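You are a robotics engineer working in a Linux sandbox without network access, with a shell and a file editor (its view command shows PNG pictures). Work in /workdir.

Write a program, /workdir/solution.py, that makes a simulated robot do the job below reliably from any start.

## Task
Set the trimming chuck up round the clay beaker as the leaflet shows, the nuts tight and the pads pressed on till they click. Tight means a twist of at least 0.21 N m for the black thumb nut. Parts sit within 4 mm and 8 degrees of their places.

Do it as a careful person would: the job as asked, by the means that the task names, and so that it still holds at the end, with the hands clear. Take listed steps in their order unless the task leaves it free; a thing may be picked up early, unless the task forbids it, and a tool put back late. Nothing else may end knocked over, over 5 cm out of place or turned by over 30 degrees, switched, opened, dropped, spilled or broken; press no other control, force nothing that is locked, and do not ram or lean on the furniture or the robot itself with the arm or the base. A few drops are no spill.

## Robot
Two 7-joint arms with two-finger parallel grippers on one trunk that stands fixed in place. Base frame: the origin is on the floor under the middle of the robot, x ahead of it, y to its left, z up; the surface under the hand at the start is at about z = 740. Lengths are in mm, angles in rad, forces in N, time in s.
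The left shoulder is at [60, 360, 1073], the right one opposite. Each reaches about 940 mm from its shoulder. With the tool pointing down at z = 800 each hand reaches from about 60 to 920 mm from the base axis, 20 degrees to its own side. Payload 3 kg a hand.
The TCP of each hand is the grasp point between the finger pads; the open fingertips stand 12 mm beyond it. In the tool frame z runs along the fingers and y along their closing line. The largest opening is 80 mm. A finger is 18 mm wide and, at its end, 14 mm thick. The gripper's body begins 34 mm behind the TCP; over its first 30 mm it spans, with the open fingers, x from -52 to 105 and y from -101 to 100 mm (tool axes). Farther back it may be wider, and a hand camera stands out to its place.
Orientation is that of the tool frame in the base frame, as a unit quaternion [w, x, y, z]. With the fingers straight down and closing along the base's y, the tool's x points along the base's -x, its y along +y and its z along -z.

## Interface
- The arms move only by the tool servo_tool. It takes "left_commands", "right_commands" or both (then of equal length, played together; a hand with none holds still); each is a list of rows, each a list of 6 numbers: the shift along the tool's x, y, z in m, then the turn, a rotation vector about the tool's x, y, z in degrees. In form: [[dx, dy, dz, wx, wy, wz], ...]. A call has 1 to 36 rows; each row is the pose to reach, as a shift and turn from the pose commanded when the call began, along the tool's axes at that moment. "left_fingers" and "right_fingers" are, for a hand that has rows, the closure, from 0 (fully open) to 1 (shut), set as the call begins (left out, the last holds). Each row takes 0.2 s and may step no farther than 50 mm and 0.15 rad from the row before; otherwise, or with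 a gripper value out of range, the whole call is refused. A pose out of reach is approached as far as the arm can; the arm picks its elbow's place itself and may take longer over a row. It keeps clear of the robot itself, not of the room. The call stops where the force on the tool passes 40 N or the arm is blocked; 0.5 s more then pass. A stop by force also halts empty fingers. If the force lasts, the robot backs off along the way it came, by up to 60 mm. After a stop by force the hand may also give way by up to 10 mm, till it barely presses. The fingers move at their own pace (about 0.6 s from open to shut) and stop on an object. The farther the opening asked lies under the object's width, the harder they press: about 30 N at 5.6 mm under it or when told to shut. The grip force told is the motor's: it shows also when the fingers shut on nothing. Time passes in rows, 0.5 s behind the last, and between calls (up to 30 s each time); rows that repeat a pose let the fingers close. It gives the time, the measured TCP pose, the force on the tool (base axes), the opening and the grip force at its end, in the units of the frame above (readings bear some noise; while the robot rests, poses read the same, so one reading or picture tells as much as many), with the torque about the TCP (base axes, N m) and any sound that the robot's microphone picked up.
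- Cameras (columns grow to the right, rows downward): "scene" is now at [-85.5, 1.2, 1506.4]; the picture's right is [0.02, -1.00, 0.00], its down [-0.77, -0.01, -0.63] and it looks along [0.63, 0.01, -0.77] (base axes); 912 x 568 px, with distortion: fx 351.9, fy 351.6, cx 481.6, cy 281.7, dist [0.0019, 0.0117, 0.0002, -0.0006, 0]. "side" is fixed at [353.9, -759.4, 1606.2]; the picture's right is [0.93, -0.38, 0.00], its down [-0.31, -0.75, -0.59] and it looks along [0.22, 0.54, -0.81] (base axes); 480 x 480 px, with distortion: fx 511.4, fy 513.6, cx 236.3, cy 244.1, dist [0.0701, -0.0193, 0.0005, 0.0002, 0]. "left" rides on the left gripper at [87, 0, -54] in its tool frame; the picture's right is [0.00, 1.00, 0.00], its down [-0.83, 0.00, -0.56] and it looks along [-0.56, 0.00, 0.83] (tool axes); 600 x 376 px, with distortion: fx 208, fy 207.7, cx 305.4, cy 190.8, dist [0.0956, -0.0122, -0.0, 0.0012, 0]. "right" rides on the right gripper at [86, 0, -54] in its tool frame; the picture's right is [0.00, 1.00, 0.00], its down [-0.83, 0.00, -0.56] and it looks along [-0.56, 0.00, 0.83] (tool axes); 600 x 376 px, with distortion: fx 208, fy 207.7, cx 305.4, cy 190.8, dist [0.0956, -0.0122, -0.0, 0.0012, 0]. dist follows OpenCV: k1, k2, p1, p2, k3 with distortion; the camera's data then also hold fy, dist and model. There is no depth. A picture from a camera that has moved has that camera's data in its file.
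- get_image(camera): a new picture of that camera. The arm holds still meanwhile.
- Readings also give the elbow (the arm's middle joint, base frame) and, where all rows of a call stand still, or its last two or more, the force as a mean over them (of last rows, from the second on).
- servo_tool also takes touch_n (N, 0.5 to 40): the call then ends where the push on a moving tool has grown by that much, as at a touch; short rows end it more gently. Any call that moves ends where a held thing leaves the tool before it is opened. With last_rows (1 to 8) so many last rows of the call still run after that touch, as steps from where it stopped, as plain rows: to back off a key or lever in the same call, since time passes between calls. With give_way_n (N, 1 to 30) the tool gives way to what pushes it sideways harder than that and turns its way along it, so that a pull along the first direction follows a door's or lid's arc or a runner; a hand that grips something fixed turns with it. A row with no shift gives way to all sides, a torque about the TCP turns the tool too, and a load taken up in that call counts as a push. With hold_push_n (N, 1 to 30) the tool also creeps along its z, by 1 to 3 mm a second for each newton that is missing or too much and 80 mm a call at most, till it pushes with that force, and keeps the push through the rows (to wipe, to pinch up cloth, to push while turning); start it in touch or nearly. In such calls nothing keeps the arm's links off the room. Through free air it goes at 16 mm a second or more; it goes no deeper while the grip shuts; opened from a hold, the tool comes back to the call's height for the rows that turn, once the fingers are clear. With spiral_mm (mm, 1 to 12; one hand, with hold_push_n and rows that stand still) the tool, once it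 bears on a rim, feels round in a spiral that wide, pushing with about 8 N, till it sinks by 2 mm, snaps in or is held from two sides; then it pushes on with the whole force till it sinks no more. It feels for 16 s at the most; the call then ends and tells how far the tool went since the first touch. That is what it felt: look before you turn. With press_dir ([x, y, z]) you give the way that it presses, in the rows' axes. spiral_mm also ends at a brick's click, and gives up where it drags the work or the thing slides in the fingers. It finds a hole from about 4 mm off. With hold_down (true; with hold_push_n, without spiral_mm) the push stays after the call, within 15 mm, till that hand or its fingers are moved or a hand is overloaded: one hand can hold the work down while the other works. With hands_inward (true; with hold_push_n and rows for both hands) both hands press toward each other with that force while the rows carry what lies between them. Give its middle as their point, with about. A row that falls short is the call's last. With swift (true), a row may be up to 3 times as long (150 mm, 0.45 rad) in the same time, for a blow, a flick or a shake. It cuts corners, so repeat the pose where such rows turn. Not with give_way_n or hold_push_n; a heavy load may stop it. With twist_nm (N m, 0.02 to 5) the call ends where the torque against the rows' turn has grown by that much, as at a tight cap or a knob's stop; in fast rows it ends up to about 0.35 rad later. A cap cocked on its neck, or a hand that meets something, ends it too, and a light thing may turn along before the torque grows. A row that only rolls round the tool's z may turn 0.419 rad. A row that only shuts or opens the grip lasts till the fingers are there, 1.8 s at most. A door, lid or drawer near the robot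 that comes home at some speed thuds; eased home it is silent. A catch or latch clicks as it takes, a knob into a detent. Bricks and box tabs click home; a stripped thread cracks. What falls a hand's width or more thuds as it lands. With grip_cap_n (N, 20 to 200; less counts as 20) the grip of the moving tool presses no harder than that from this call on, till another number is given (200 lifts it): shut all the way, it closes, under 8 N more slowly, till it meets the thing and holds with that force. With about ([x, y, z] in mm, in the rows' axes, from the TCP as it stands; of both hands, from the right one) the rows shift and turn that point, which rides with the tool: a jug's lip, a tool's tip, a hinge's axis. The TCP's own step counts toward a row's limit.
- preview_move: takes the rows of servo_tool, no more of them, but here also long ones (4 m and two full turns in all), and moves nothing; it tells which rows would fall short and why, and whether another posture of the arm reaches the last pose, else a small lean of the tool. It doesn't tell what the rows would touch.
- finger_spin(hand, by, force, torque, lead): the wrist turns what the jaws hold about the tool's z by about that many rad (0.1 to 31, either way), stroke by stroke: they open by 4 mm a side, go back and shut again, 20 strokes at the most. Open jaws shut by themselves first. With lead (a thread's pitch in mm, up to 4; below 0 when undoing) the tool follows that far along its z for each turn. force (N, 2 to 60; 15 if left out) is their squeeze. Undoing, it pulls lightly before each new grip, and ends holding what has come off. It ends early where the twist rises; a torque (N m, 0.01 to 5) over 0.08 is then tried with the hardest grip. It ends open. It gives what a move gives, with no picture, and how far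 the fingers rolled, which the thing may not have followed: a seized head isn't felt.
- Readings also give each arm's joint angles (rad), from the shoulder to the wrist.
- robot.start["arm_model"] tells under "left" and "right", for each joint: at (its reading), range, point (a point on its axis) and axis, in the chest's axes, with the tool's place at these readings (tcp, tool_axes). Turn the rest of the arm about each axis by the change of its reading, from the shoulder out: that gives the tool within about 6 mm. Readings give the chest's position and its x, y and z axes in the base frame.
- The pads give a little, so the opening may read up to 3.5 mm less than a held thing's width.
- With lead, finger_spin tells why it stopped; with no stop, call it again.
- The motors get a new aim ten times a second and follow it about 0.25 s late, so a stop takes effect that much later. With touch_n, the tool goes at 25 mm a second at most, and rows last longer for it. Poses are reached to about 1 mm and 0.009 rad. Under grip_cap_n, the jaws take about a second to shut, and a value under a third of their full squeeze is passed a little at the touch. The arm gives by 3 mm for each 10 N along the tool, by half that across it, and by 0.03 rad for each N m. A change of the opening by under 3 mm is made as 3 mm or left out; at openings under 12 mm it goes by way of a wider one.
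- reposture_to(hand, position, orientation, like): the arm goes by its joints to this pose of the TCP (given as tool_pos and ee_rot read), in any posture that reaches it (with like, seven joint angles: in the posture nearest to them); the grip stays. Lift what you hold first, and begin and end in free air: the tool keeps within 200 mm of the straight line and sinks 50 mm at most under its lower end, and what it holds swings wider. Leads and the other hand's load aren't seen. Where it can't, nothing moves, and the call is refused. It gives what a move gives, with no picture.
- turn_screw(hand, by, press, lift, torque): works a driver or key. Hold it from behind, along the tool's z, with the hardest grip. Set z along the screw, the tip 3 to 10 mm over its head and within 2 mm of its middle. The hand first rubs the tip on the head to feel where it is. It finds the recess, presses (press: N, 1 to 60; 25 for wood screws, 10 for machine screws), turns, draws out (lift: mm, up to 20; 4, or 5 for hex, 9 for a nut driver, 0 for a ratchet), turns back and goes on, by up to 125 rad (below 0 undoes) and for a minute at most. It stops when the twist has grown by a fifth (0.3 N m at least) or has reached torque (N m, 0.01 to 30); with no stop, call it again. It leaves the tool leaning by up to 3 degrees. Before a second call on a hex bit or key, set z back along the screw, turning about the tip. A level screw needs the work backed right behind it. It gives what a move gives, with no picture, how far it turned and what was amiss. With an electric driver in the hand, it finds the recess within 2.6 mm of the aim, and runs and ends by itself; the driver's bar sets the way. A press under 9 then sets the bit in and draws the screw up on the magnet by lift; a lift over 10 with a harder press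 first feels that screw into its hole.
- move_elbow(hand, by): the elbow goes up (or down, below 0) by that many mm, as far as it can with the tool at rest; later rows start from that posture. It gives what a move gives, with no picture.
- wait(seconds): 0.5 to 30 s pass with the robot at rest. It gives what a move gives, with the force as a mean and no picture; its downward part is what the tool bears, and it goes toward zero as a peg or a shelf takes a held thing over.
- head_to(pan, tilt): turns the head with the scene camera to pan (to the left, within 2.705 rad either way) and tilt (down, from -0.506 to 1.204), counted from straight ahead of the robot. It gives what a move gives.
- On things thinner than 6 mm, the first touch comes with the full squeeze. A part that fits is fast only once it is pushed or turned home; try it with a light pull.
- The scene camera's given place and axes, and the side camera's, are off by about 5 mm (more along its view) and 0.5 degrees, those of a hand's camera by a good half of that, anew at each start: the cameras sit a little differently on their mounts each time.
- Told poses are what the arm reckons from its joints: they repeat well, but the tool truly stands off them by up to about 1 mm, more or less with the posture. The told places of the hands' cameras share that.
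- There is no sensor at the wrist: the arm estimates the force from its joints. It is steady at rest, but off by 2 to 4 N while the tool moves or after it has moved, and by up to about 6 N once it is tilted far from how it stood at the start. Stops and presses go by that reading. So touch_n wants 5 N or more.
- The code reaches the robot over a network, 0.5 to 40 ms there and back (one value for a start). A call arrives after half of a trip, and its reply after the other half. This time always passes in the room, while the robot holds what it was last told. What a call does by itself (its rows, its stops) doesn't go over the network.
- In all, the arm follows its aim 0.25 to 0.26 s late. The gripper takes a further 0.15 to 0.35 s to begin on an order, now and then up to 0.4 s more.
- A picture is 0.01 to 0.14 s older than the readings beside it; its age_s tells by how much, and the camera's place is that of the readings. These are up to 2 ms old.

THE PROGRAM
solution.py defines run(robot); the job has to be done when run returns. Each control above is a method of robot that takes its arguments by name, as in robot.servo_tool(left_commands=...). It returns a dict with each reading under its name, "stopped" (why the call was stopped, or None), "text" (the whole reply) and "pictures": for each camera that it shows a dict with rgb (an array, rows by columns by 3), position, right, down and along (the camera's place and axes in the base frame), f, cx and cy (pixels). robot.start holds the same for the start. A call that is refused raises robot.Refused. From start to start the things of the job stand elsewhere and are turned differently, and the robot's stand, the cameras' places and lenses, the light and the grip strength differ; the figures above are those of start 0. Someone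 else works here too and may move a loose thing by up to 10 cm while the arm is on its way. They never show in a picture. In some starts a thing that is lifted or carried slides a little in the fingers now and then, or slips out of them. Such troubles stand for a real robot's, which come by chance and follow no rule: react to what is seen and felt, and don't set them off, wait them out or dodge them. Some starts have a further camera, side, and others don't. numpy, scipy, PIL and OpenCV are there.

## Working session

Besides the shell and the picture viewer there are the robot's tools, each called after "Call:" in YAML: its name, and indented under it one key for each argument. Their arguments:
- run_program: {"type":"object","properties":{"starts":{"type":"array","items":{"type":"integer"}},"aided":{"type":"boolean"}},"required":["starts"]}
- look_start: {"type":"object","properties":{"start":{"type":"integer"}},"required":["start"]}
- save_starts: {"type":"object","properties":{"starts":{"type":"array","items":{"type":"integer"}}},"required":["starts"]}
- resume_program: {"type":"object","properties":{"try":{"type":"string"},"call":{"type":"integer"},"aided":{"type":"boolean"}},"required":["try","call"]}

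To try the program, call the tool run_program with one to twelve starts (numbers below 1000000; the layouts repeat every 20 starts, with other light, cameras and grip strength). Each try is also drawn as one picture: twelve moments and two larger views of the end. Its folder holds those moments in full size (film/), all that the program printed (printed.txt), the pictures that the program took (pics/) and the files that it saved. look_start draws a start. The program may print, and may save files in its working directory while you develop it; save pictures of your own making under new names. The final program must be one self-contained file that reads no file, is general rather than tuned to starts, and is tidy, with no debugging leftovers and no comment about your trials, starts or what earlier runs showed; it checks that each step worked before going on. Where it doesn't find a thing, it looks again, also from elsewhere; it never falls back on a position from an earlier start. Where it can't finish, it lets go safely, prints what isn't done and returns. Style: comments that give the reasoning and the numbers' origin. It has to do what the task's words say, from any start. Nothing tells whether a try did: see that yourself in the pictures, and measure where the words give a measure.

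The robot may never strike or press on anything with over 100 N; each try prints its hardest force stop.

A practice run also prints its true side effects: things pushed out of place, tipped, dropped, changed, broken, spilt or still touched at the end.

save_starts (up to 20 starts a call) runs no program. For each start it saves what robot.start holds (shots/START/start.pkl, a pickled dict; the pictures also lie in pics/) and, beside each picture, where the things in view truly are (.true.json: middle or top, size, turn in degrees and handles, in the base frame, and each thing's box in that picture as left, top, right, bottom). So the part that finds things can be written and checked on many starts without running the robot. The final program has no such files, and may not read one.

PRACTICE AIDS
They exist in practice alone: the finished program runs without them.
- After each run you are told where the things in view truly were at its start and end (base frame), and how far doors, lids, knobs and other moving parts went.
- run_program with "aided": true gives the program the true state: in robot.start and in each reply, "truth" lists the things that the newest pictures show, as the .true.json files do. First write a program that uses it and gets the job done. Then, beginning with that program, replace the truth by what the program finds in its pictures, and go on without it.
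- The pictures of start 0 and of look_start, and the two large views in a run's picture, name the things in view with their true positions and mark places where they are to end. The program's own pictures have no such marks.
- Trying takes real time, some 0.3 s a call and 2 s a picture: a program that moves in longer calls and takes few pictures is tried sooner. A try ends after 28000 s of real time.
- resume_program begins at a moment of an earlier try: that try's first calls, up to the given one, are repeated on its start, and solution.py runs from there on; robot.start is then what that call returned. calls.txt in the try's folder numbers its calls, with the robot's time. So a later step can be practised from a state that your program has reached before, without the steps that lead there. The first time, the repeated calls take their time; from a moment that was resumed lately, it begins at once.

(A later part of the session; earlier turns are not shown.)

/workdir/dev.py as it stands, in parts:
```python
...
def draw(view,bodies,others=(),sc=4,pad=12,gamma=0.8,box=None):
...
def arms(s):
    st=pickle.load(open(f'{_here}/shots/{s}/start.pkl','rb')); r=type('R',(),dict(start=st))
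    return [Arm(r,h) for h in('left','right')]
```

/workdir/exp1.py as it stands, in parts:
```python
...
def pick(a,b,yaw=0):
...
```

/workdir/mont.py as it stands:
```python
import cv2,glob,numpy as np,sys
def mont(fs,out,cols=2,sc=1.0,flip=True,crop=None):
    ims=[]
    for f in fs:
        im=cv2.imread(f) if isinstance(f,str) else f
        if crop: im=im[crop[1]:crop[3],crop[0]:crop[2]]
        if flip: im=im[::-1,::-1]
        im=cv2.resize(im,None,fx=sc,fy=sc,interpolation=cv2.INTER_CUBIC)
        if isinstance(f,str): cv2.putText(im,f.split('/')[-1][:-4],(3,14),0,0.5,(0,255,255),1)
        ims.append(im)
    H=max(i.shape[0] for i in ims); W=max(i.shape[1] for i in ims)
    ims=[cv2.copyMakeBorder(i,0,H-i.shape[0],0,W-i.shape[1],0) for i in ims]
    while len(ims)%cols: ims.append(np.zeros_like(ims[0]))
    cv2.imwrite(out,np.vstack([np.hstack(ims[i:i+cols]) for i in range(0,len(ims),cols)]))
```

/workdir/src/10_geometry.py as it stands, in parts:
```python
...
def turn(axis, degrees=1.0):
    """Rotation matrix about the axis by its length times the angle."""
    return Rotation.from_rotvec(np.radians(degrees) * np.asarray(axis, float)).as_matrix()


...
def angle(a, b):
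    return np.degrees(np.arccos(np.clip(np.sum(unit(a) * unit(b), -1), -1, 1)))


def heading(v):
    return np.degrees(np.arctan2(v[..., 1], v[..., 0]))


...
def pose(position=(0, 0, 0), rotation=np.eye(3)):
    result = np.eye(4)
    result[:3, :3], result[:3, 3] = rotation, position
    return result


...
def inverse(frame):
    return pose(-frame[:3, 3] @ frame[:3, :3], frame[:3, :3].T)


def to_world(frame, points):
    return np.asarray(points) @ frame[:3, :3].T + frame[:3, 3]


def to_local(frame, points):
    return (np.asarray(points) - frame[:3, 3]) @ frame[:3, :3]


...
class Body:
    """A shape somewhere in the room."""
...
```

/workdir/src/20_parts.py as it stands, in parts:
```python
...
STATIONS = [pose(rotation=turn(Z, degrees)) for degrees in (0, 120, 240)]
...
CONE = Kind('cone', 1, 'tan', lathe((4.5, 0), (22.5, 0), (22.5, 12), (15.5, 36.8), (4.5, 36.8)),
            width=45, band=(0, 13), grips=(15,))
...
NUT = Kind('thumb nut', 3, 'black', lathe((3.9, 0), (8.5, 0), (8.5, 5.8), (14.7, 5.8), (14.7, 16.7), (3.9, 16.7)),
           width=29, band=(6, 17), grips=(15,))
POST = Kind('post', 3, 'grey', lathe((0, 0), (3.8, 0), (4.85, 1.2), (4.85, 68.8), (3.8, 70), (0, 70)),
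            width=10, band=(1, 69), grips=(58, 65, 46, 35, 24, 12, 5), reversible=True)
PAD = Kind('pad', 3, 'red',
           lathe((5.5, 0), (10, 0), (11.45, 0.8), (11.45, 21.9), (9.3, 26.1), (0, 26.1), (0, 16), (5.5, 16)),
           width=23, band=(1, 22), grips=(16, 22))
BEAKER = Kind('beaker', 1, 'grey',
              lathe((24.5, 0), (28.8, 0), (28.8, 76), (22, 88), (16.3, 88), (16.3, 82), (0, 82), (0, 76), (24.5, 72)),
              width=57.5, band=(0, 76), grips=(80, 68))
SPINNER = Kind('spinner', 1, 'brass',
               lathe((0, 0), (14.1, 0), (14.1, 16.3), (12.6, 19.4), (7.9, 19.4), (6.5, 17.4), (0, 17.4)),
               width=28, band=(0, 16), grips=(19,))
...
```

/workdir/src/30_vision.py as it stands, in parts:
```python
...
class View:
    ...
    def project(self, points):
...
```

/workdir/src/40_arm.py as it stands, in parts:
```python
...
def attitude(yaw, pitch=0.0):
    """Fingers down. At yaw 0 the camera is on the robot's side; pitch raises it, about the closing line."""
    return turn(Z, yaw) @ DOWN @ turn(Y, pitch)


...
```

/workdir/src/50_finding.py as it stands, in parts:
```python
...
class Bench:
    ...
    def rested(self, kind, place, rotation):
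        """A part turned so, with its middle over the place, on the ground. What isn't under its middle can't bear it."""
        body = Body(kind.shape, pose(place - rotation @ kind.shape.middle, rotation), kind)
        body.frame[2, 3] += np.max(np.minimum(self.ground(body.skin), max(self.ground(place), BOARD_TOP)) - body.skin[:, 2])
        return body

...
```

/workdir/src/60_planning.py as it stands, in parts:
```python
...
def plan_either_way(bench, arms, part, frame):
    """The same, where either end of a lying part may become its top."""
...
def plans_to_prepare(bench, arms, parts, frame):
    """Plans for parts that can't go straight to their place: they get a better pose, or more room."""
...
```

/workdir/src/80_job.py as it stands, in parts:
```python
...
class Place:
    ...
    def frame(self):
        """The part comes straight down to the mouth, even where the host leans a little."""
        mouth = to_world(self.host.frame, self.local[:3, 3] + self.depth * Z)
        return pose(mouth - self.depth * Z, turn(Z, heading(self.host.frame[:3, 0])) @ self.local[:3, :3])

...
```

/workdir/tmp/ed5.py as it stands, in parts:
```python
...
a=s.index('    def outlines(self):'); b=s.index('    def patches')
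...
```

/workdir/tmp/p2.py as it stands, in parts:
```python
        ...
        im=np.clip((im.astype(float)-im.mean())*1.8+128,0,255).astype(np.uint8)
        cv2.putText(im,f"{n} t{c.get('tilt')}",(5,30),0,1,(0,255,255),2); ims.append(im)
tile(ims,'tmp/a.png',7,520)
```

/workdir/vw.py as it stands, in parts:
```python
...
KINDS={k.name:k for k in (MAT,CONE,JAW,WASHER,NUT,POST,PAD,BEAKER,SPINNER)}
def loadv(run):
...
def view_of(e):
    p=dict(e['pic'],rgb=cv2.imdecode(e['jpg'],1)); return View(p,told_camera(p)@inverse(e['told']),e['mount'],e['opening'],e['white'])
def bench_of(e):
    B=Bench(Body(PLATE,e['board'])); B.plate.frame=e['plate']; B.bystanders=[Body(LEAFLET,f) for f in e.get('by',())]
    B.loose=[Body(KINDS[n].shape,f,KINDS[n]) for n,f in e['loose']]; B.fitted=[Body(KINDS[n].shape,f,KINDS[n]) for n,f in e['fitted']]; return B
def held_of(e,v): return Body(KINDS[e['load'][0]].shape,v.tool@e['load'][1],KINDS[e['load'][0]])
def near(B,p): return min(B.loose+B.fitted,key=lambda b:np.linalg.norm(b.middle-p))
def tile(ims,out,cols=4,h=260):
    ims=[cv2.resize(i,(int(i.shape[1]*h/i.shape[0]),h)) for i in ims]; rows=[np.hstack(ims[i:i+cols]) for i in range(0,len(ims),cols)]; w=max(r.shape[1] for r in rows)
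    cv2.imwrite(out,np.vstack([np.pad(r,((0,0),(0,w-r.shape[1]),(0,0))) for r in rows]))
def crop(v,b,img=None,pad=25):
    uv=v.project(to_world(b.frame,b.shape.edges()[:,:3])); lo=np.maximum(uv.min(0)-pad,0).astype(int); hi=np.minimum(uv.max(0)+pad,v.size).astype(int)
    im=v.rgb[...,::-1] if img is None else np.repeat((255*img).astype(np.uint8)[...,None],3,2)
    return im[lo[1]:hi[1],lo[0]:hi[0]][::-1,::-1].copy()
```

View /workdir/tmp/a.png

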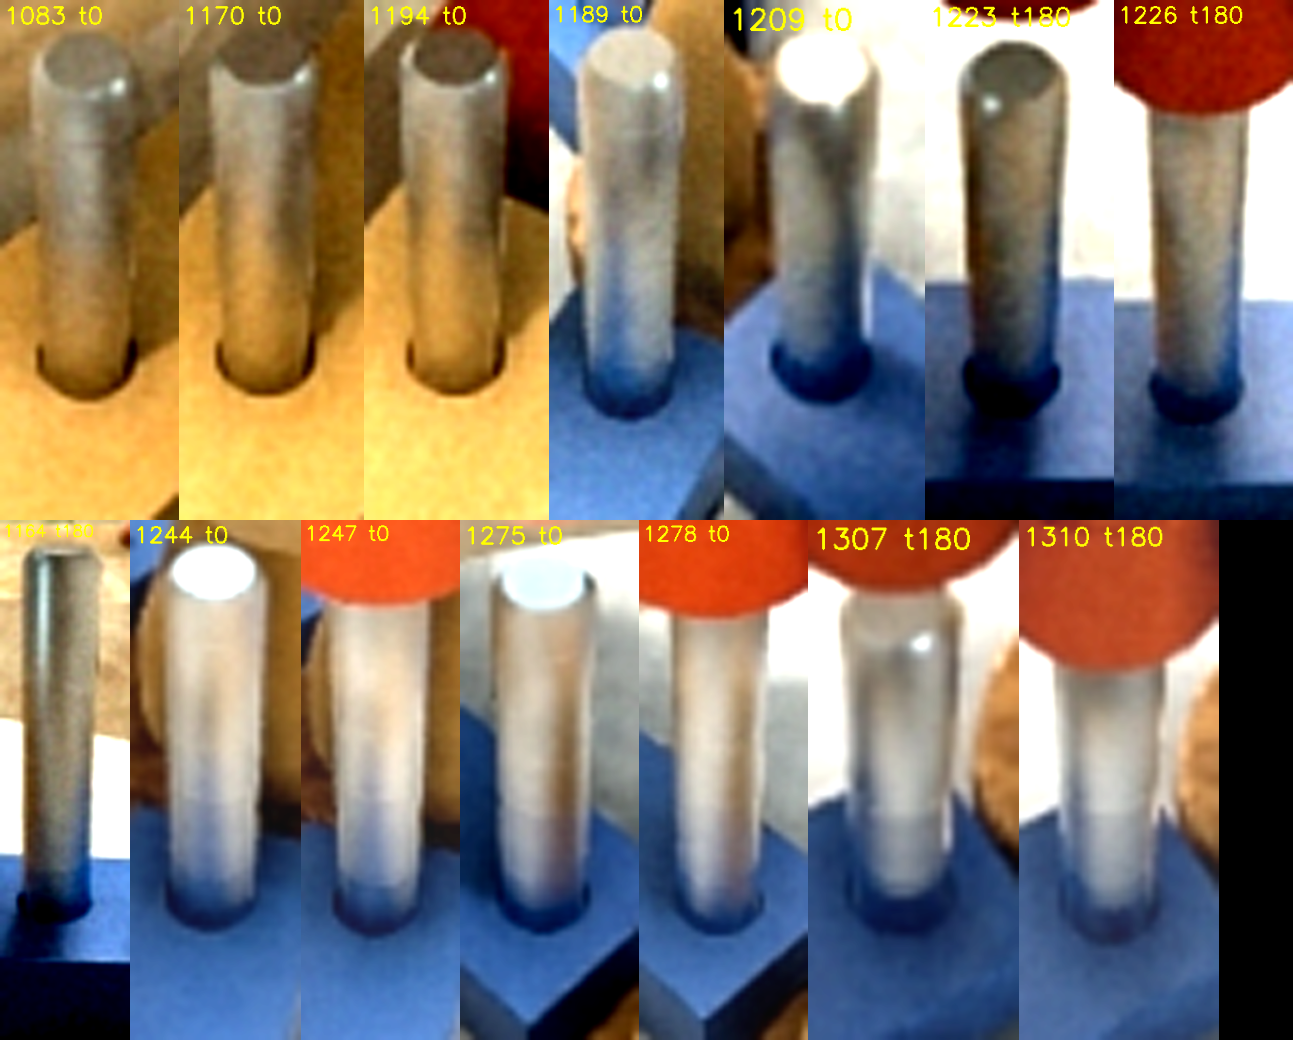

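```bash
cd /workdir
cat > tmp/p3.py <<'E'
from vw import *
ims=[]
V=loadv('026_start102')
print([n for n in V if 70<n<85 or 1330<n<1340 or 1439<n<1447 or 1623<n<1660])
for n in [n for n in V if 73<n<82 or 1330<n<1340 or 1439<n<1447 or 1623<n<1660]:
    e=V[n]; v=view_of(e); B=bench_of(e)
    c=[t for t in e['truth'] if 'spinner' in t['name']]
    if not c: continue
    c=c[0]
    b=Body(SPINNER.shape,pose(np.array(c['centre'])-10*Z),SPINNER)
    im=crop(v,b,pad=8); im=cv2.resize(im,(400,400),interpolation=cv2.INTER_CUBIC)
    cv2.putText(im,f"{n} t{c.get('tilt')}",(5,30),0,1,(0,255,255),2); ims.append(im)
tile(ims,'tmp/a.png',5,300)
E
./py tmp/p3.py
```

```text
[73, 78, 81, 1334, 1443, 1446, 1628, 1638, 1641, 1647, 1650, 1653]
```

View /workdir/tmp/a.png

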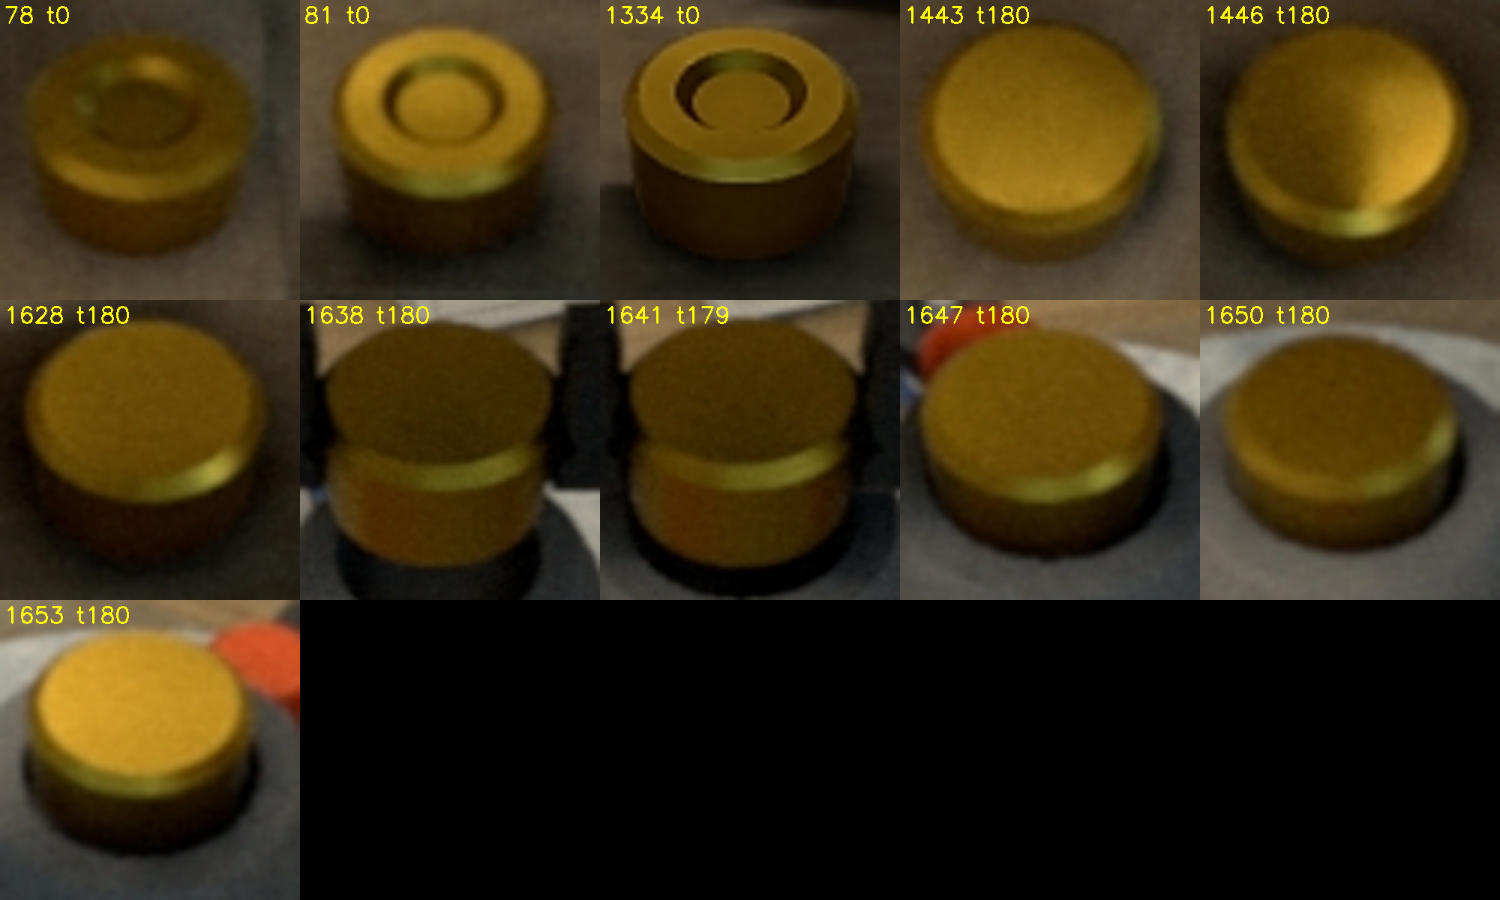

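```bash
cd /workdir && cp -r src keep/src8 && cat tmp/insp.py; cat dev.py; sed -n '/INJECT thumb nut/,$p' runs/026_start101/log.txt | grep "INJECT\|!!\|> lay_down\|> move_toward\|  = " | tail -50 | cut -c1-170
```

```text
from vw import *
import re
def inspections(run,names=None):
    """(kind, entries of the two views, logged score, logged middle, tilt)"""
    E=loadv(run); L=open(f'runs/{run}/log.txt').read().split('\n'); pics=[]
    for l in L:
        if '. pic' in l: pics.append(int(l[:4]))
        m=re.match(r'\s*(\d+)\s+= (-?[\d.]+) ([a-z ]+)\[(.*?)\] t(\d+)',l)
        if m and (not names or m.group(3) in names) and all(n in E for n in pics[-2:]):
            yield KINDS[m.group(3)],[E[n] for n in pics[-2:]],float(m.group(2)),np.array(m.group(4).split(),float),int(m.group(5))
import glob,pickle,sys,time
import numpy as np
np.set_printoptions(precision=2,suppress=True,linewidth=160)
import os
_here=os.path.dirname(os.path.abspath(__file__))
for _f in sorted(glob.glob(_here+'/'+os.environ.get('SRC','src')+'/*.py')): exec(compile(open(_f).read(),_f,'exec'))
from mont import mont
def load(s): return pickle.load(open(f'{_here}/data/{s}.pkl','rb'))
def qpose(p,q): return pose(p,Rotation.from_quat([q[1],q[2],q[3],q[0]]).as_matrix())
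def draw(view,bodies,others=(),sc=4,pad=12,gamma=0.8,box=None):
    uvs=[view.project(to_world(b.frame,b.shape.edges()[view.visible_edges(b,others),:3])) for b in bodies]
    a=np.vstack(uvs)
    if len(a)==0: a=view.centre[None]
    lo=np.maximum(a.min(0)-pad,0).astype(int); hi=np.minimum(a.max(0)+pad,view.size).astype(int)
    if box is not None: lo,hi=np.array(box[:2]),np.array(box[2:])
    im=(255*(view.rgb[lo[1]:hi[1],lo[0]:hi[0],::-1]/255)**gamma).astype(np.uint8)
    if sc<0: sc=-sc/max(hi-lo)
    im=cv2.resize(im,None,fx=sc,fy=sc,interpolation=cv2.INTER_CUBIC)
    for uv in uvs:
        for p in (uv-lo+0.5)*sc-0.5: cv2.circle(im,tuple(np.round(p*8).astype(int)),5,(0,255,0),-1,cv2.LINE_AA,3)
    return im[::-1,::-1].copy()
class FakeRobot:
    def __init__(s,d): s.start=dict(d['start']); s.start['pictures']={}
def setup(s,h):
    d=load(s); L=[e for e in d['log'] if e['cam']==h]
    ms=[inverse(qpose(e['pos'],e['rot']))@told_camera(e['pic']) for e in L]
    M=pose(np.mean([m[:3,3] for m in ms],0),Rotation.from_matrix([m[:3,:3] for m in ms]).mean().as_matrix())
    V=[]
    for e in L:
        v=View(e['pic'],told_camera(e['pic'])@inverse(M),M,e['opening']); v.tag=e['tag']; v.extra=e['extra']; V.append(v)
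    return d,V,M
MO=pickle.load(open(_here+'/data/mounts.pkl','rb'))
def views(s,h):
    d,V,M=setup(s,h)
    for v in V: v.frame=v.tool@MO[s,h][0]
    return d,V
def arms(s):
    st=pickle.load(open(f'{_here}/shots/{s}/start.pkl','rb')); r=type('R',(),dict(start=st))
    return [Arm(r,h) for h in('left','right')]
 930 > move_toward thumb nut@[667.3 -55.9 811. ]
 943  > lay_down right thumb nut at [571.8 185.1 760.4] cost 2.6 lean 39 b 140 open 35 to [570.1 185.7 769. ]
 943    INJECT thumb nut d297 [572.1 185.1 795.3]
 958    = 0.62 thumb nut[573.  185.8 760.1] t179
 958 > move_toward thumb nut@[667.3 -55.9 811. ]
 968  > lay_down left thumb nut at [572.9 186.1 760.1] cost 0.9 lean 41 b 140 open 35 to [570.1 185.6 768.8]
 986    = 0.62 thumb nut[570.4 185.6 760.2] t179
 986 > move_toward thumb nut@[669.3 -55.6 811. ]
 996  > lay_down left thumb nut at [570.5 185.8 760.2] cost 0.9 lean 41 b 140 open 41 to [570.1 185.7 768.9]
1015    = 0.62 thumb nut[571.  184.4 760.1] t178
1015 > move_toward thumb nut@[669.7 -55.7 811. ]
1028  > lay_down right thumb nut at [570.7 184.1 760.1] cost 2.1 lean 39 b 140 open 35 to [570.3 185.8 769.1]
1050    = 0.63 thumb nut[570.6 186.3 760.1] t179
1050 > move_toward thumb nut@[667.2 -56.1 811.1]
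1060  > lay_down left thumb nut at [570.5 186.3 760.1] cost 0.9 lean 41 b 140 open 35 to [570.1 185.7 768.9]
1078    = 0.62 thumb nut[569.9 185.7 760. ] t179
1078 > move_toward thumb nut@[668.6 -55.2 811.1]
1088  > lay_down left thumb nut at [570.  185.8 760.1] cost 0.9 lean 41 b 140 open 35 to [570.1 185.7 768.9]
1106    = 0.61 thumb nut[569.3 185.6 760.3] t179
1106 > move_toward thumb nut@[668.4 -55.1 811.1]
1119  > lay_down right thumb nut at [569.6 185.4 760.2] cost 2.6 lean 39 b 140 open 35 to [570.1 185.8 769. ]
1141    = 0.62 thumb nut[570.8 185.8 760.3] t179
1141 > move_toward thumb nut@[668.4 -55.1 811.1]
1151  > lay_down left thumb nut at [570.6 186.1 760.3] cost 0.9 lean 41 b 140 open 41 to [570.1 185.7 768.9]
1169    = 0.62 thumb nut[570.2 185.7 760. ] t178
1169 > move_toward thumb nut@[668.5 -54.9 811.1]
1182  > lay_down right thumb nut at [569.8 185.3 760. ] cost 2.1 lean 39 b 140 open 35 to [570.2 185.8 769.1]
1204    = 0.63 thumb nut[570.9 186.9 760.2] t179
1204 > move_toward thumb nut@[667.4 -55.9 811.3]
1214  > lay_down left thumb nut at [570.8 186.7 760.2] cost 0.9 lean 41 b 140 open 35 to [570.1 185.7 768.9]
1232    = 0.62 thumb nut[569.9 185.9 760. ] t179
1232 > move_toward thumb nut@[668.1 -55.2 811.2]
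1245  > lay_down right thumb nut at [569.5 185.4 760. ] cost 2.1 lean 40 b 140 open 35 to [570.2 185.7 769. ]
1267    = 0.62 thumb nut[569.9 187.2 760.2] t179
1267 > move_toward thumb nut@[667.2 -55.6 811.4]
1280  > lay_down right thumb nut at [569.8 186.8 760.2] cost 2.2 lean 40 b 140 open 35 to [570.1 185.7 768.9]
1302    = 0.62 thumb nut[571.3 186.  760.1] t179
1302 > move_toward thumb nut@[667.  -55.5 811.5]
1315  > lay_down right thumb nut at [571.  185.6 760.1] cost 2.4 lean 39 b 140 open 35 to [570.2 185.7 769. ]
1337    = 0.62 thumb nut[570.9 186.7 760.1] t180
1337 > move_toward thumb nut@[667.1 -55.6 811.5]
1347  > lay_down left thumb nut at [570.6 186.9 760.1] cost 1.0 lean 40 b 140 open 35 to [570.1 185.6 768.7]
1365    = 0.63 thumb nut[570.1 185.2 760.2] t179
1365 > move_toward thumb nut@[668.4 -55.  811.4]
1378  > lay_down right thumb nut at [570.  184.9 760.1] cost 2.0 lean 39 b 140 open 35 to [570.2 185.7 769. ]
1378    INJECT thumb nut d90 [570.2 185.  794.7]
1394    = 0.61 thumb nut[570.3 185.3 760.2] t179
1394 > move_toward thumb nut@[668.4 -55.  811.4]
1407  > lay_down right thumb nut at [569.6 184.9 760.2] cost 2.1 lean 40 b 140 open 35 to [570.1 185.7 769. ]
1429    = 0.62 thumb nut[570.6 187.2 760.3] t179
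```

```bash
cd /workdir && awk '$1>=958 && $1<=986' runs/026_start101/log.txt | cut -c1-190; cat > tmp/p4.py <<'E'
from vw import *
V=loadv('026_start101'); ims=[]
for n in [n for n in V if 955<n<=1015]:
    e=V[n]; v=view_of(e); B=bench_of(e)
    b=held_of(e,v) if e['load'] else near(B,(570,185,760))
    c=[t for t in e['truth'] if 'nut' in t['name']]
    im=draw(v,[b],sc=-400,pad=20); im=cv2.resize(im,(400,400))
    cv2.putText(im,f"{n}",(5,30),0,1,(0,255,255),2); ims.append(im)
tile(ims,'tmp/a.png',6,280)
E
./py tmp/p4.py
```

```text
 958    . pic 140 left
 958    = 0.62 thumb nut[573.  185.8 760.1] t179
 958 > move_toward thumb nut@[667.3 -55.9 811. ]
 958  > take left thumb nut at [573.  185.8 760.1] cost 0.9 lean 41 b 140 open 35 to [570.1 185.6 768.8]
 959   . servo l 18 t1620 [571.5 185.3 817. ] F [-2.8  0.   1.5] Tz-0.05 w35.3 y-32.14 {'left_fingers': 0.56} 
 960   . servo l 14 t1623 [573.  185.5 812.9] F [-3.5  2.2  1.5] Tz-0.05 w35.3 y60.54 {'left_fingers': 0.56} 
 961   . servo l 2 t1624 [573.1 186.1 792.2] F [-2.1  1.   2.7] Tz-0.06 w35.3 y59.90  
 962   . servo l 2 t1625 [573.  186.1 792.4] F [-2.   0.9  2.9] Tz-0.07 w35.3 y59.90  
 963   . pic 141 left
 963   last look 0.63 thumb nut[572.9 186.1 760.1] t179
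 964   . servo l 2 t1626 [572.9 186.2 787. ] F [-1.9  1.3  2.4] Tz-0.10 w35.3 y59.95  
 965   . servo l 4 t1628 [573.3 185.8 768.3] F [-3.   0.3  3.4] Tz-0.12 w35.3 y59.93 {'touch_n': 9} 
 966   . servo l 2 t1628 [573.2 185.9 768.9] F [-2.   0.1  1.4] Tz-0.21 w35.3 y60.59  
 967   . servo l 1 t1630 [573.2 186.5 768.9] F [-3.5  0.   1.5] Tz-0.15 w28.7 y60.40 {'grip_cap_n': 200, 'left_fingers': 1.0} 
 968   . servo l 5 t1631 [572.9 186.7 795.2] F [-2.8  1.6  0.6] Tz-0.21 w28.7 y60.43  
 968  > lay_down left thumb nut at [572.9 186.1 760.1] cost 0.9 lean 41 b 140 open 35 to [570.1 185.6 768.8]
 968   > put left thumb nut@[570.1 185.6 768.8] 
 969    . servo l 1 t1632 [571.2 185.6 795.1] F [-1.5  3.   0.8] Tz-0.21 w28.7 y60.43  
 970    . servo l 1 t1632 [569.6 185.5 785.5] F [-2.7  0.   2.3] Tz-0.16 w28.7 y60.45  
 971    . servo l 1 t1633 [569.5 185.7 785.3] F [-2.6  0.5  2.4] Tz-0.16 w28.7 y60.45  
 972    . pic 142 left
 972    chuck plate [ 0.5  1.1 -0.  -0.   0.   0.9] a0.68
 972    hold [ 0.1  0.  -0.1  0.  -0.3  0. ] a0.59 
 973    . servo l 2 t1634 [570.3 185.8 773.7] F [-3.5  1.6  2. ] Tz-0.06 w28.7 y60.42  
 974    . servo l 1 t1635 [570.3 185.8 773.7] F [-3.1  1.4  2.7] Tz-0.09 w28.7 y60.43  
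 975    . pic 143 left
 975    chuck plate [-0.   0.  -0.  -0.  -0.   0.2] a0.68
 975    hold [-0.   0.   0.1 -0.   0.4 -0. ] a0.54 
 976    . servo l 2 t1636 [570.1 186.  772.2] F [-3.2  1.3  2.8] Tz-0.10 w28.7 y60.43  
 977    . servo l 8 t1639 [571.3 186.2 769. ] F [-3.5  0.   5.5] Tz-0.12 w28.3 y60.46 {'hold_push_n': 7} 
 978    . servo l 1 t1640 [571.  186.2 767.8] F [-3.2  0.7  2.1] Tz-0.02 w37.4 y60.46 {'left_fingers': 0.54} 
 979    . servo l 6 t1642 [570.6 186.1 797.7] F [-2.2  0.4  0.2] Tz-0.15 w37.4 y60.46  
 979   > inspect thumb nut[570.1 185.6 760.5] t179
 980    . servo l 18 t1646 [570.5 184.8 819.1] F [-1.5 -0.5  0.1] Tz-0.06 w79.8 y-42.91 {'left_fingers': 0.0} 
 981    . servo l 3 t1647 [569.9 185.9 823. ] F [-2.5 -1.9 -1.9] Tz-0.19 w79.8 y-60.00 {'left_fingers': 0.0} 
 982    . servo l 2 t1648 [569.9 185.9 823. ] F [-2.4 -1.8 -2.1] Tz-0.19 w79.8 y-59.90  
 983    . pic 144 left
 984    . servo l 12 t1651 [570.  186.2 822.8] F [-2.  -1.1  0.4] Tz-0.10 w79.8 y-150.20 {'left_fingers': 0.0} 
 985    . servo l 2 t1652 [570.  186.  822.8] F [-1.9 -1.1  0.3] Tz-0.10 w79.8 y-149.98  
 986    . pic 145 left
 986    = 0.62 thumb nut[570.4 185.6 760.2] t179
 986 > move_toward thumb nut@[669.3 -55.6 811. ]
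 986  > take left thumb nut at [570.4 185.6 760.2] cost 0.9 lean 41 b 140 open 41 to [570.1 185.7 768.9]
```

View /workdir/tmp/a.png

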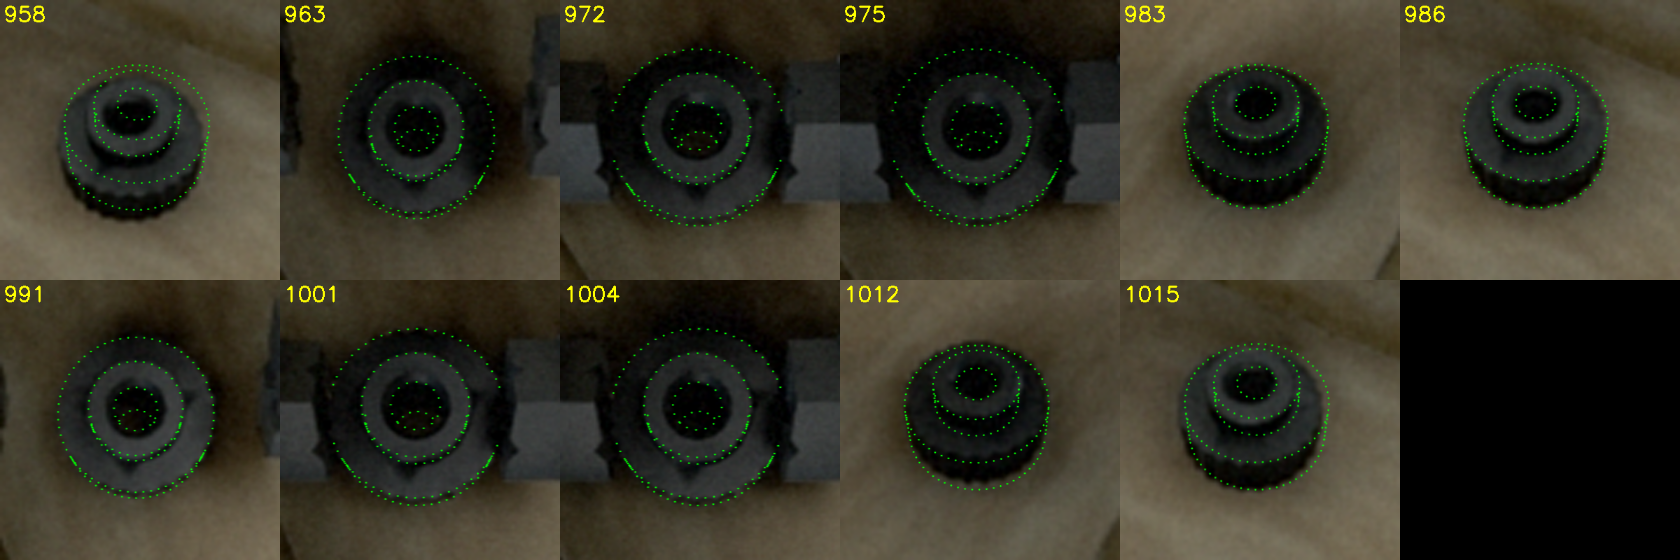

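```bash
cd /workdir && cat > tmp/t1.py <<'E'
from vw import *
V=loadv('026_start101'); e=V[986]; A=arms(1)
def goal_of(B,kind):
    P=B.plate.frame; st=STATIONS[1]
    return {NUT:P@st@pose((94.3,0,30)),PAD:P@st@pose((42.7,0,56)),POST:P@st@pose((42.7,0,1.3)),SPINNER:P@pose(95*Z),CONE:P@pose(13*Z),BEAKER:P@pose(13*Z)}[kind]
for kind in [KINDS[k] for k in sys.argv[1:]] or (NUT,PAD,SPINNER,CONE,BEAKER):
  for tilt in (180,90):
    B=bench_of(e); B.loose.remove(near(B,(570,185,760))); B.fitted=[b for b in B.fitted if b.kind is not kind]; B.loose=[b for b in B.loose if b.kind is not kind]
    part=B.rested(kind,np.array([570,185,760.]),turn(Z,30)@turn(Y,105 if kind is CONE and tilt==90 else tilt)); part.reversible=False; B.loose.append(part); g=goal_of(B,kind)
    print(kind.name,tilt); t=time.time()
    for i in range(4):
        p=plan_either_way(B,A,part,g)
        if p: print('   fits',f'lean {angle(p.pick[:3,2],-Z):.0f} cost {p.cost:.1f} {time.time()-t:.0f}s'); break
        p=next(plans_to_prepare(B,A,[part],g),None)
        if not p: print('   none'); break
        print('  ',p.part.kind.name,f'tilt {angle(p.part.axis,Z):.0f}->{angle(p.frame[:3,2],Z):.0f} lean {angle(p.pick[:3,2],-Z):.0f}->{angle((p.frame@inverse(p.part.frame)@p.pick)[:3,2],-Z):.0f}',p.frame[:3,3],f'{time.time()-t:.0f}s',flush=True); p.part.frame=p.frame
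E
./py tmp/t1.py
```

```text
thumb nut 180
   thumb nut tilt 180->180 lean 40->40 [570.09 185.57 768.7 ] 7s
   thumb nut tilt 180->180 lean 40->40 [570.09 185.57 768.7 ] 14s
   thumb nut tilt 180->180 lean 40->40 [570.09 185.57 768.7 ] 21s
   thumb nut tilt 180->180 lean 40->40 [570.09 185.57 768.7 ] 28s
thumb nut 90
   thumb nut tilt 90->0 lean 25->70 [619.94  24.94 782.  ] 2s
   fits lean 0 cost 0.6 3s
pad 180
   pad tilt 180->180 lean 42->42 [570.09 185.57 778.1 ] 13s
   pad tilt 180->180 lean 42->42 [570.09 185.57 778.1 ] 27s
   pad tilt 180->180 lean 42->42 [570.09 185.57 778.1 ] 39s
   pad tilt 180->180 lean 42->42 [570.09 185.57 778.1 ] 53s
pad 90
   pad tilt 90->0 lean 25->70 [619.94  24.94 782.  ] 3s
   fits lean 0 cost 0.3 4s
spinner 180
   spinner tilt 180->180 lean 42->42 [570.09 185.57 771.4 ] 8s
   spinner tilt 180->180 lean 42->42 [570.09 185.57 771.4 ] 15s
   spinner tilt 180->180 lean 42->42 [570.09 185.57 771.4 ] 23s
   spinner tilt 180->180 lean 42->42 [570.09 185.57 771.4 ] 31s
spinner 90
   spinner tilt 90->0 lean 25->70 [619.94  24.94 782.  ] 2s
   fits lean 0 cost 0.5 3s
cone 180
   cone tilt 180->180 lean 42->42 [570.09 185.57 788.8 ] 7s
   cone tilt 180->180 lean 42->42 [570.09 185.57 788.8 ] 14s
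   cone tilt 180->180 lean 42->42 [570.09 185.57 788.8 ] 21s
   cone tilt 180->180 lean 42->42 [570.09 185.57 788.8 ] 28s
cone 90
   cone tilt 105->90 lean 29->18 [554.16 176.37 774.5 ] 4s
   cone tilt 90->0 lean 33->60 [570.09 185.57 752.  ] 10s
   fits lean 5 cost 3.3 16s
beaker 180
   none
beaker 90
   beaker tilt 90->0 lean 25->70 [570.09 185.57 752.  ] 2s
   fits lean 0 cost 0.5 3s
```

```bash
cd /workdir && grep -n "INJECT\|!!" runs/026_start111/log.txt | head -20 | cut -c1-150; n=$(grep -n "did not get round the washer" runs/026_start111/log.txt | head -1 | cut -d: -f1); sed -n "$((n-26)),$((n+60))p" runs/026_start111/log.txt | grep -v "pic \|w79\|w80" | cut -c1-200
```

```text
362: 279   INJECT jaw d212 [660.9 255.5 886.2]
366: 282   !! Slipped('injected jaw')
367: 282  !! Slipped('injected jaw')
563: 422   INJECT washer d97 [607.1 -32.3 880.5]
567: 425   !! Slipped('injected washer')
568: 425  !! Slipped('injected washer')
627: 475   !! Mishap('the fingers did not get round the washer')
628: 475  !! Mishap('the fingers did not get round the washer')
653: 493   !! Mishap('the fingers did not get round the washer')
654: 493  !! Mishap('the fingers did not get round the washer')
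683: 515   !! Mishap('the fingers did not get round the washer')
684: 515  !! Mishap('the fingers did not get round the washer')
710: 534   !! Mishap('the fingers did not get round the washer')
711: 534  !! Mishap('the fingers did not get round the washer')
758: 572   !! Mishap('the fingers did not get round the washer')
759: 572  !! Mishap('the fingers did not get round the washer')
784: 590   !! Mishap('the fingers did not get round the washer')
785: 590  !! Mishap('the fingers did not get round the washer')
832: 628   !! Mishap('the fingers did not get round the washer')
833: 628  !! Mishap('the fingers did not get round the washer')
 453  > take left washer at [615.8  12.4 783.7] cost 2.2 lean 0 b 0 open 36 to [519.8  74.6 782. ]
 457   . servo l 16 t698 [617.   11.4 879.9] F [ 0.3 -0.3 -0.1] Tz-0.04 w35.9 y-45.03 {'left_fingers': 0.55} 
 458   . servo l 6 t699 [616.4  13.9 809.5] F [-0.9 -1.5  0. ] Tz0.10 w35.9 y-44.92  
 459   . servo l 2 t700 [616.3  13.8 809.5] F [-0.9 -1.6 -0.3] Tz0.09 w35.9 y-44.92  
 460   last look 0.52 washer[615.4  12.6 783.7] t0
 461   . servo l 2 t701 [614.8  12.5 803. ] F [-1.3 -0.7 -0.4] Tz0.17 w35.9 y-45.03  
 462   . servo l 2 t702 [616.1  12.6 799.6] F [-1.3 -0.5 -0.3] Tz0.12 w35.9 y-45.03 {'touch_n': 9} ["stopped in row 2 (left hand): the force on the tool changed by as much as was asked; the commanded 
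 463   . servo l 1 t703 [616.1  12.5 799.6] F [-1.3 -0.7 -0.2] Tz0.14 w35.9 y-44.92 {'left_fingers': 0.55} 
 464   . servo l 3 t704 [615.   12.6 814. ] F [-1.5 -0.5 -0.8] Tz-0.16 w35.9 y-44.92  
 464   > inspect washer[615.4  12.6 783.7] t0
 465    . servo l 3 t706 [615.1  12.3 873.1] F [-0.7  0.  -0.8] Tz-0.05 w35.9 y-45.03  
 466    . servo l 16 t710 [ 377.   578.1 1049.2] F [-0.6  0.  -1.3] Tz-0.03 w35.9 y0.11  
 475    = 0.58 washer[615.9  12.2 783.7] t0
 475   !! Mishap('the fingers did not get round the washer')
 475  !! Mishap('the fingers did not get round the washer')
 475 > take_stock
 475 > move_toward washer@[567.2 156.5 799.4]
 475  > take right washer at [615.9  12.2 783.7] cost 2.6 lean 0 b 0 open 36 to [519.8  74.6 782. ]
 477   . servo r 2 t729 [616.1  11.9 870.1] F [-2.1 -0.1  0. ] Tz-0.10 w35.7 y-224.56 {'right_fingers': 0.55} 
 478   . servo r 6 t731 [615.9  12.2 809.4] F [-2.   0.6  2. ] Tz0.29 w35.7 y-225.03  
 479   . servo r 2 t732 [615.9  11.9 809.5] F [-2.   0.6  1.9] Tz0.29 w35.7 y-225.03  
 480   last look 0.48 washer[615.6  12.2 783.7] t0
 481   . servo r 2 t733 [615.8  13.  803.1] F [-2.   0.6  1.1] Tz0.14 w35.7 y-225.03  
 482   . servo r 2 t734 [616.1  12.7 798.7] F [-4.3  0.9  7.5] Tz0.26 w36.1 y-225.03 {'touch_n': 9} 
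 483   . servo r 1 t734 [616.1  12.7 798.7] F [-4.4  1.   7.7] Tz0.28 w36.1 y-225.03 {'right_fingers': 0.55} 
 484   . servo r 3 t736 [615.2  11.6 809.3] F [-2.1  1.7 -1.1] Tz0.14 w35.7 y-225.03  
 484   > inspect washer[615.6  12.2 783.7] t0
 485    . servo r 3 t737 [615.4  12.5 869.3] F [ 0.2 -0.8  0. ] Tz0.08 w35.7 y-225.03  
 493    = 0.56 washer[615.9  12.1 783.7] t0
 493   !! Mishap('the fingers did not get round the washer')
 493  !! Mishap('the fingers did not get round the washer')
 493 > take_stock
 493 > move_toward washer@[567.2 156.5 799.4]
 493  > take left washer at [615.9  12.1 783.7] cost 2.2 lean 0 b 0 open 30 to [519.8  74.6 782. ]
 497   . servo l 16 t760 [619.3  14.6 880.7] F [-0.4  0.6 -1.4] Tz-0.07 w30.0 y-44.67 {'left_fingers': 0.62} 
 498   . servo l 6 t762 [614.8  10.9 809.2] F [-0.3 -0.3 -0.3] Tz0.10 w30.0 y-44.67  
 499   . servo l 2 t763 [614.9  11.  809.2] F [-0.3 -0.3 -0.2] Tz0.09 w30.0 y-44.67  
 500   last look 0.42 washer[615.8  12.1 783.7] t0
 501   . servo l 2 t764 [616.1  12.2 803. ] F [-1.4 -0.6 -0.8] Tz0.16 w30.0 y-45.18  
 502   . servo l 2 t765 [616.1  12.5 799.4] F [-1.1 -0.9 -0.8] Tz0.10 w30.0 y-45.18 {'touch_n': 9} ["stopped in row 2 (left hand): the force on the tool changed by as much as was asked; the commanded 
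 503   . servo l 1 t766 [616.2  12.5 799.5] F [-1.1 -0.7 -0.5] Tz0.09 w30.0 y-45.18 {'left_fingers': 0.62} 
 504   . servo l 3 t767 [616.1  12.2 813.7] F [-1.1 -0.4 -1.6] Tz-0.22 w30.0 y-45.18  
 504   > inspect washer[615.8  12.1 783.7] t0
 505    . servo l 3 t768 [616.7  13.  873.2] F [-1.7 -0.4 -1.1] Tz0.04 w30.0 y-45.18  
 506    . servo l 16 t772 [ 378.1  580.2 1048.4] F [-0.7 -0.6 -1.7] Tz0.09 w30.0 y0.11  
 515    = 0.54 washer[616.   12.2 783.7] t0
 515   !! Mishap('the fingers did not get round the washer')
 515  !! Mishap('the fingers did not get round the washer')
 515 > take_stock
 515 > move_toward washer@[567.2 156.5 799.4]
 515  > take right washer at [616.   12.2 783.7] cost 2.6 lean 0 b 0 open 30 to [519.8  74.6 782. ]
```

```bash
cd /workdir && cat > tmp/p5.py <<'E'
from vw import *
V=loadv('026_start111'); ims=[]
for n in [n for n in V if 447<n<=493]:
    e=V[n]; v=view_of(e); B=bench_of(e)
    b=near(B,(616,12,784))
    uv=v.project(b.middle).astype(int)
    im=draw(v,[b,B.plate],sc=-500,box=[max(uv[0]-90,0),max(uv[1]-70,0),min(uv[0]+90,600),min(uv[1]+70,376)])
    cv2.putText(im,f"{n}",(5,30),0,1,(0,255,255),2); ims.append(im)
print(B.plate.frame[:3,3], heading(B.plate.frame[:3,0]), [to_local(B.plate.frame@s,b.middle) for s in STATIONS])
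print([ (t['name'],t['centre'],t.get('tilt')) for t in e['truth'] if 'washer' in t['name'] or 'plate' in t['name']])
tool=pose((616,12.6,795.5),attitude(-45)); 
for s in STATIONS: print(to_local(B.plate.frame@s,to_world(tool,[[x,y,12] for x in (-9,9) for y in (-32,-18,18,32)])).T)
tile(ims,'tmp/a.png',4,330)
E
./py tmp/p5.py; grep -A12 "> take .* washer at .61" runs/026_start111/log.txt | grep "take\|touch_n\|grip_cap" | cut -c1-110
```

```text
[614.77  75.06 780.14] 0.26669900517856876 [array([  0.54, -62.84,   3.54]), array([-54.69,  30.95,   3.54]), array([54.15, 31.89,  3.54])]
[('chuck plate', [615.0, 75.0, 789.0], 0), ('nylon washer', [708.0, 75.0, 802.0], 0), ('nylon washer', [616.0, 13.0, 784.0], 0), ('nylon washer', [568.0, -6.0, 802.0], 0)]
[[-15.45  -5.51  20.07  30.01 -28.12 -18.17   7.4   17.35]
 [-91.38 -81.53 -56.19 -46.34 -78.6  -68.74 -43.41 -33.55]
 [  3.41   3.39   3.35   3.34   3.42   3.4    3.36   3.35]]
[[-71.41 -67.85 -58.7  -55.14 -54.01 -50.45 -41.29 -37.73]
 [ 59.07  45.53  10.72  -2.82  63.65  50.11  15.29   1.75]
 [  3.41   3.39   3.35   3.34   3.42   3.4    3.36   3.35]]
[[86.87 73.36 38.63 25.12 82.13 68.62 33.89 20.38]
 [32.31 36.   45.48 49.16 14.95 18.63 28.11 31.8 ]
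 [ 3.41  3.39  3.35  3.34  3.42  3.4   3.36  3.35]]
 453  > take left washer at [615.8  12.4 783.7] cost 2.2 lean 0 b 0 open 36 to [519.8  74.6 782. ]
 462   . servo l 2 t702 [616.1  12.6 799.6] F [-1.3 -0.5 -0.3] Tz0.12 w35.9 y-45.03 {'touch_n': 9} ["stopped i
 475  > take right washer at [615.9  12.2 783.7] cost 2.6 lean 0 b 0 open 36 to [519.8  74.6 782. ]
 482   . servo r 2 t734 [616.1  12.7 798.7] F [-4.3  0.9  7.5] Tz0.26 w36.1 y-225.03 {'touch_n': 9} 
 493  > take left washer at [615.9  12.1 783.7] cost 2.2 lean 0 b 0 open 30 to [519.8  74.6 782. ]
 502   . servo l 2 t765 [616.1  12.5 799.4] F [-1.1 -0.9 -0.8] Tz0.10 w30.0 y-45.18 {'touch_n': 9} ["stopped i
 515  > take right washer at [616.   12.2 783.7] cost 2.6 lean 0 b 0 open 30 to [519.8  74.6 782. ]
 522   . servo r 2 t794 [616.4  12.4 798.7] F [-1.6 -0.7  8.6] Tz0.16 w29.8 y-225.18 {'touch_n': 9} 
 534  > take left washer at [616.   12.3 783.7] cost 2.2 lean 0 b 0 open 30 to [519.8  74.6 782. ]
 572  > take right washer at [616.   12.4 783.7] cost 2.6 lean 0 b 0 open 36 to [519.8  74.6 782. ]
 579   . servo r 2 t887 [616.1  12.8 798.8] F [-2.   0.9  2.3] Tz0.05 w36.3 y-224.92 {'touch_n': 9} ["stopped 
 590  > take left washer at [615.8  12.5 783.7] cost 2.2 lean 0 b 0 open 36 to [519.8  74.6 782. ]
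 628  > take right washer at [615.9  12.3 783.7] cost 2.6 lean 0 b 0 open 36 to [519.8  74.6 782. ]
 658  > take left washer at [616.1  12.2 783.7] cost 2.2 lean 0 b 0 open 30 to [519.8  74.6 782. ]
 696  > take right washer at [616.   12.4 783.7] cost 2.6 lean 0 b 0 open 30 to [519.8  74.6 782. ]
 726  > take left washer at [616.   12.4 783.7] cost 2.2 lean 0 b 0 open 36 to [519.8  74.6 782. ]
 763  > take right washer at [616.   12.3 783.7] cost 2.6 lean 0 b 0 open 30 to [519.8  74.6 782. ]
 793  > take left washer at [616.1  12.5 783.7] cost 2.2 lean 0 b 0 open 30 to [519.8  74.6 782. ]
```

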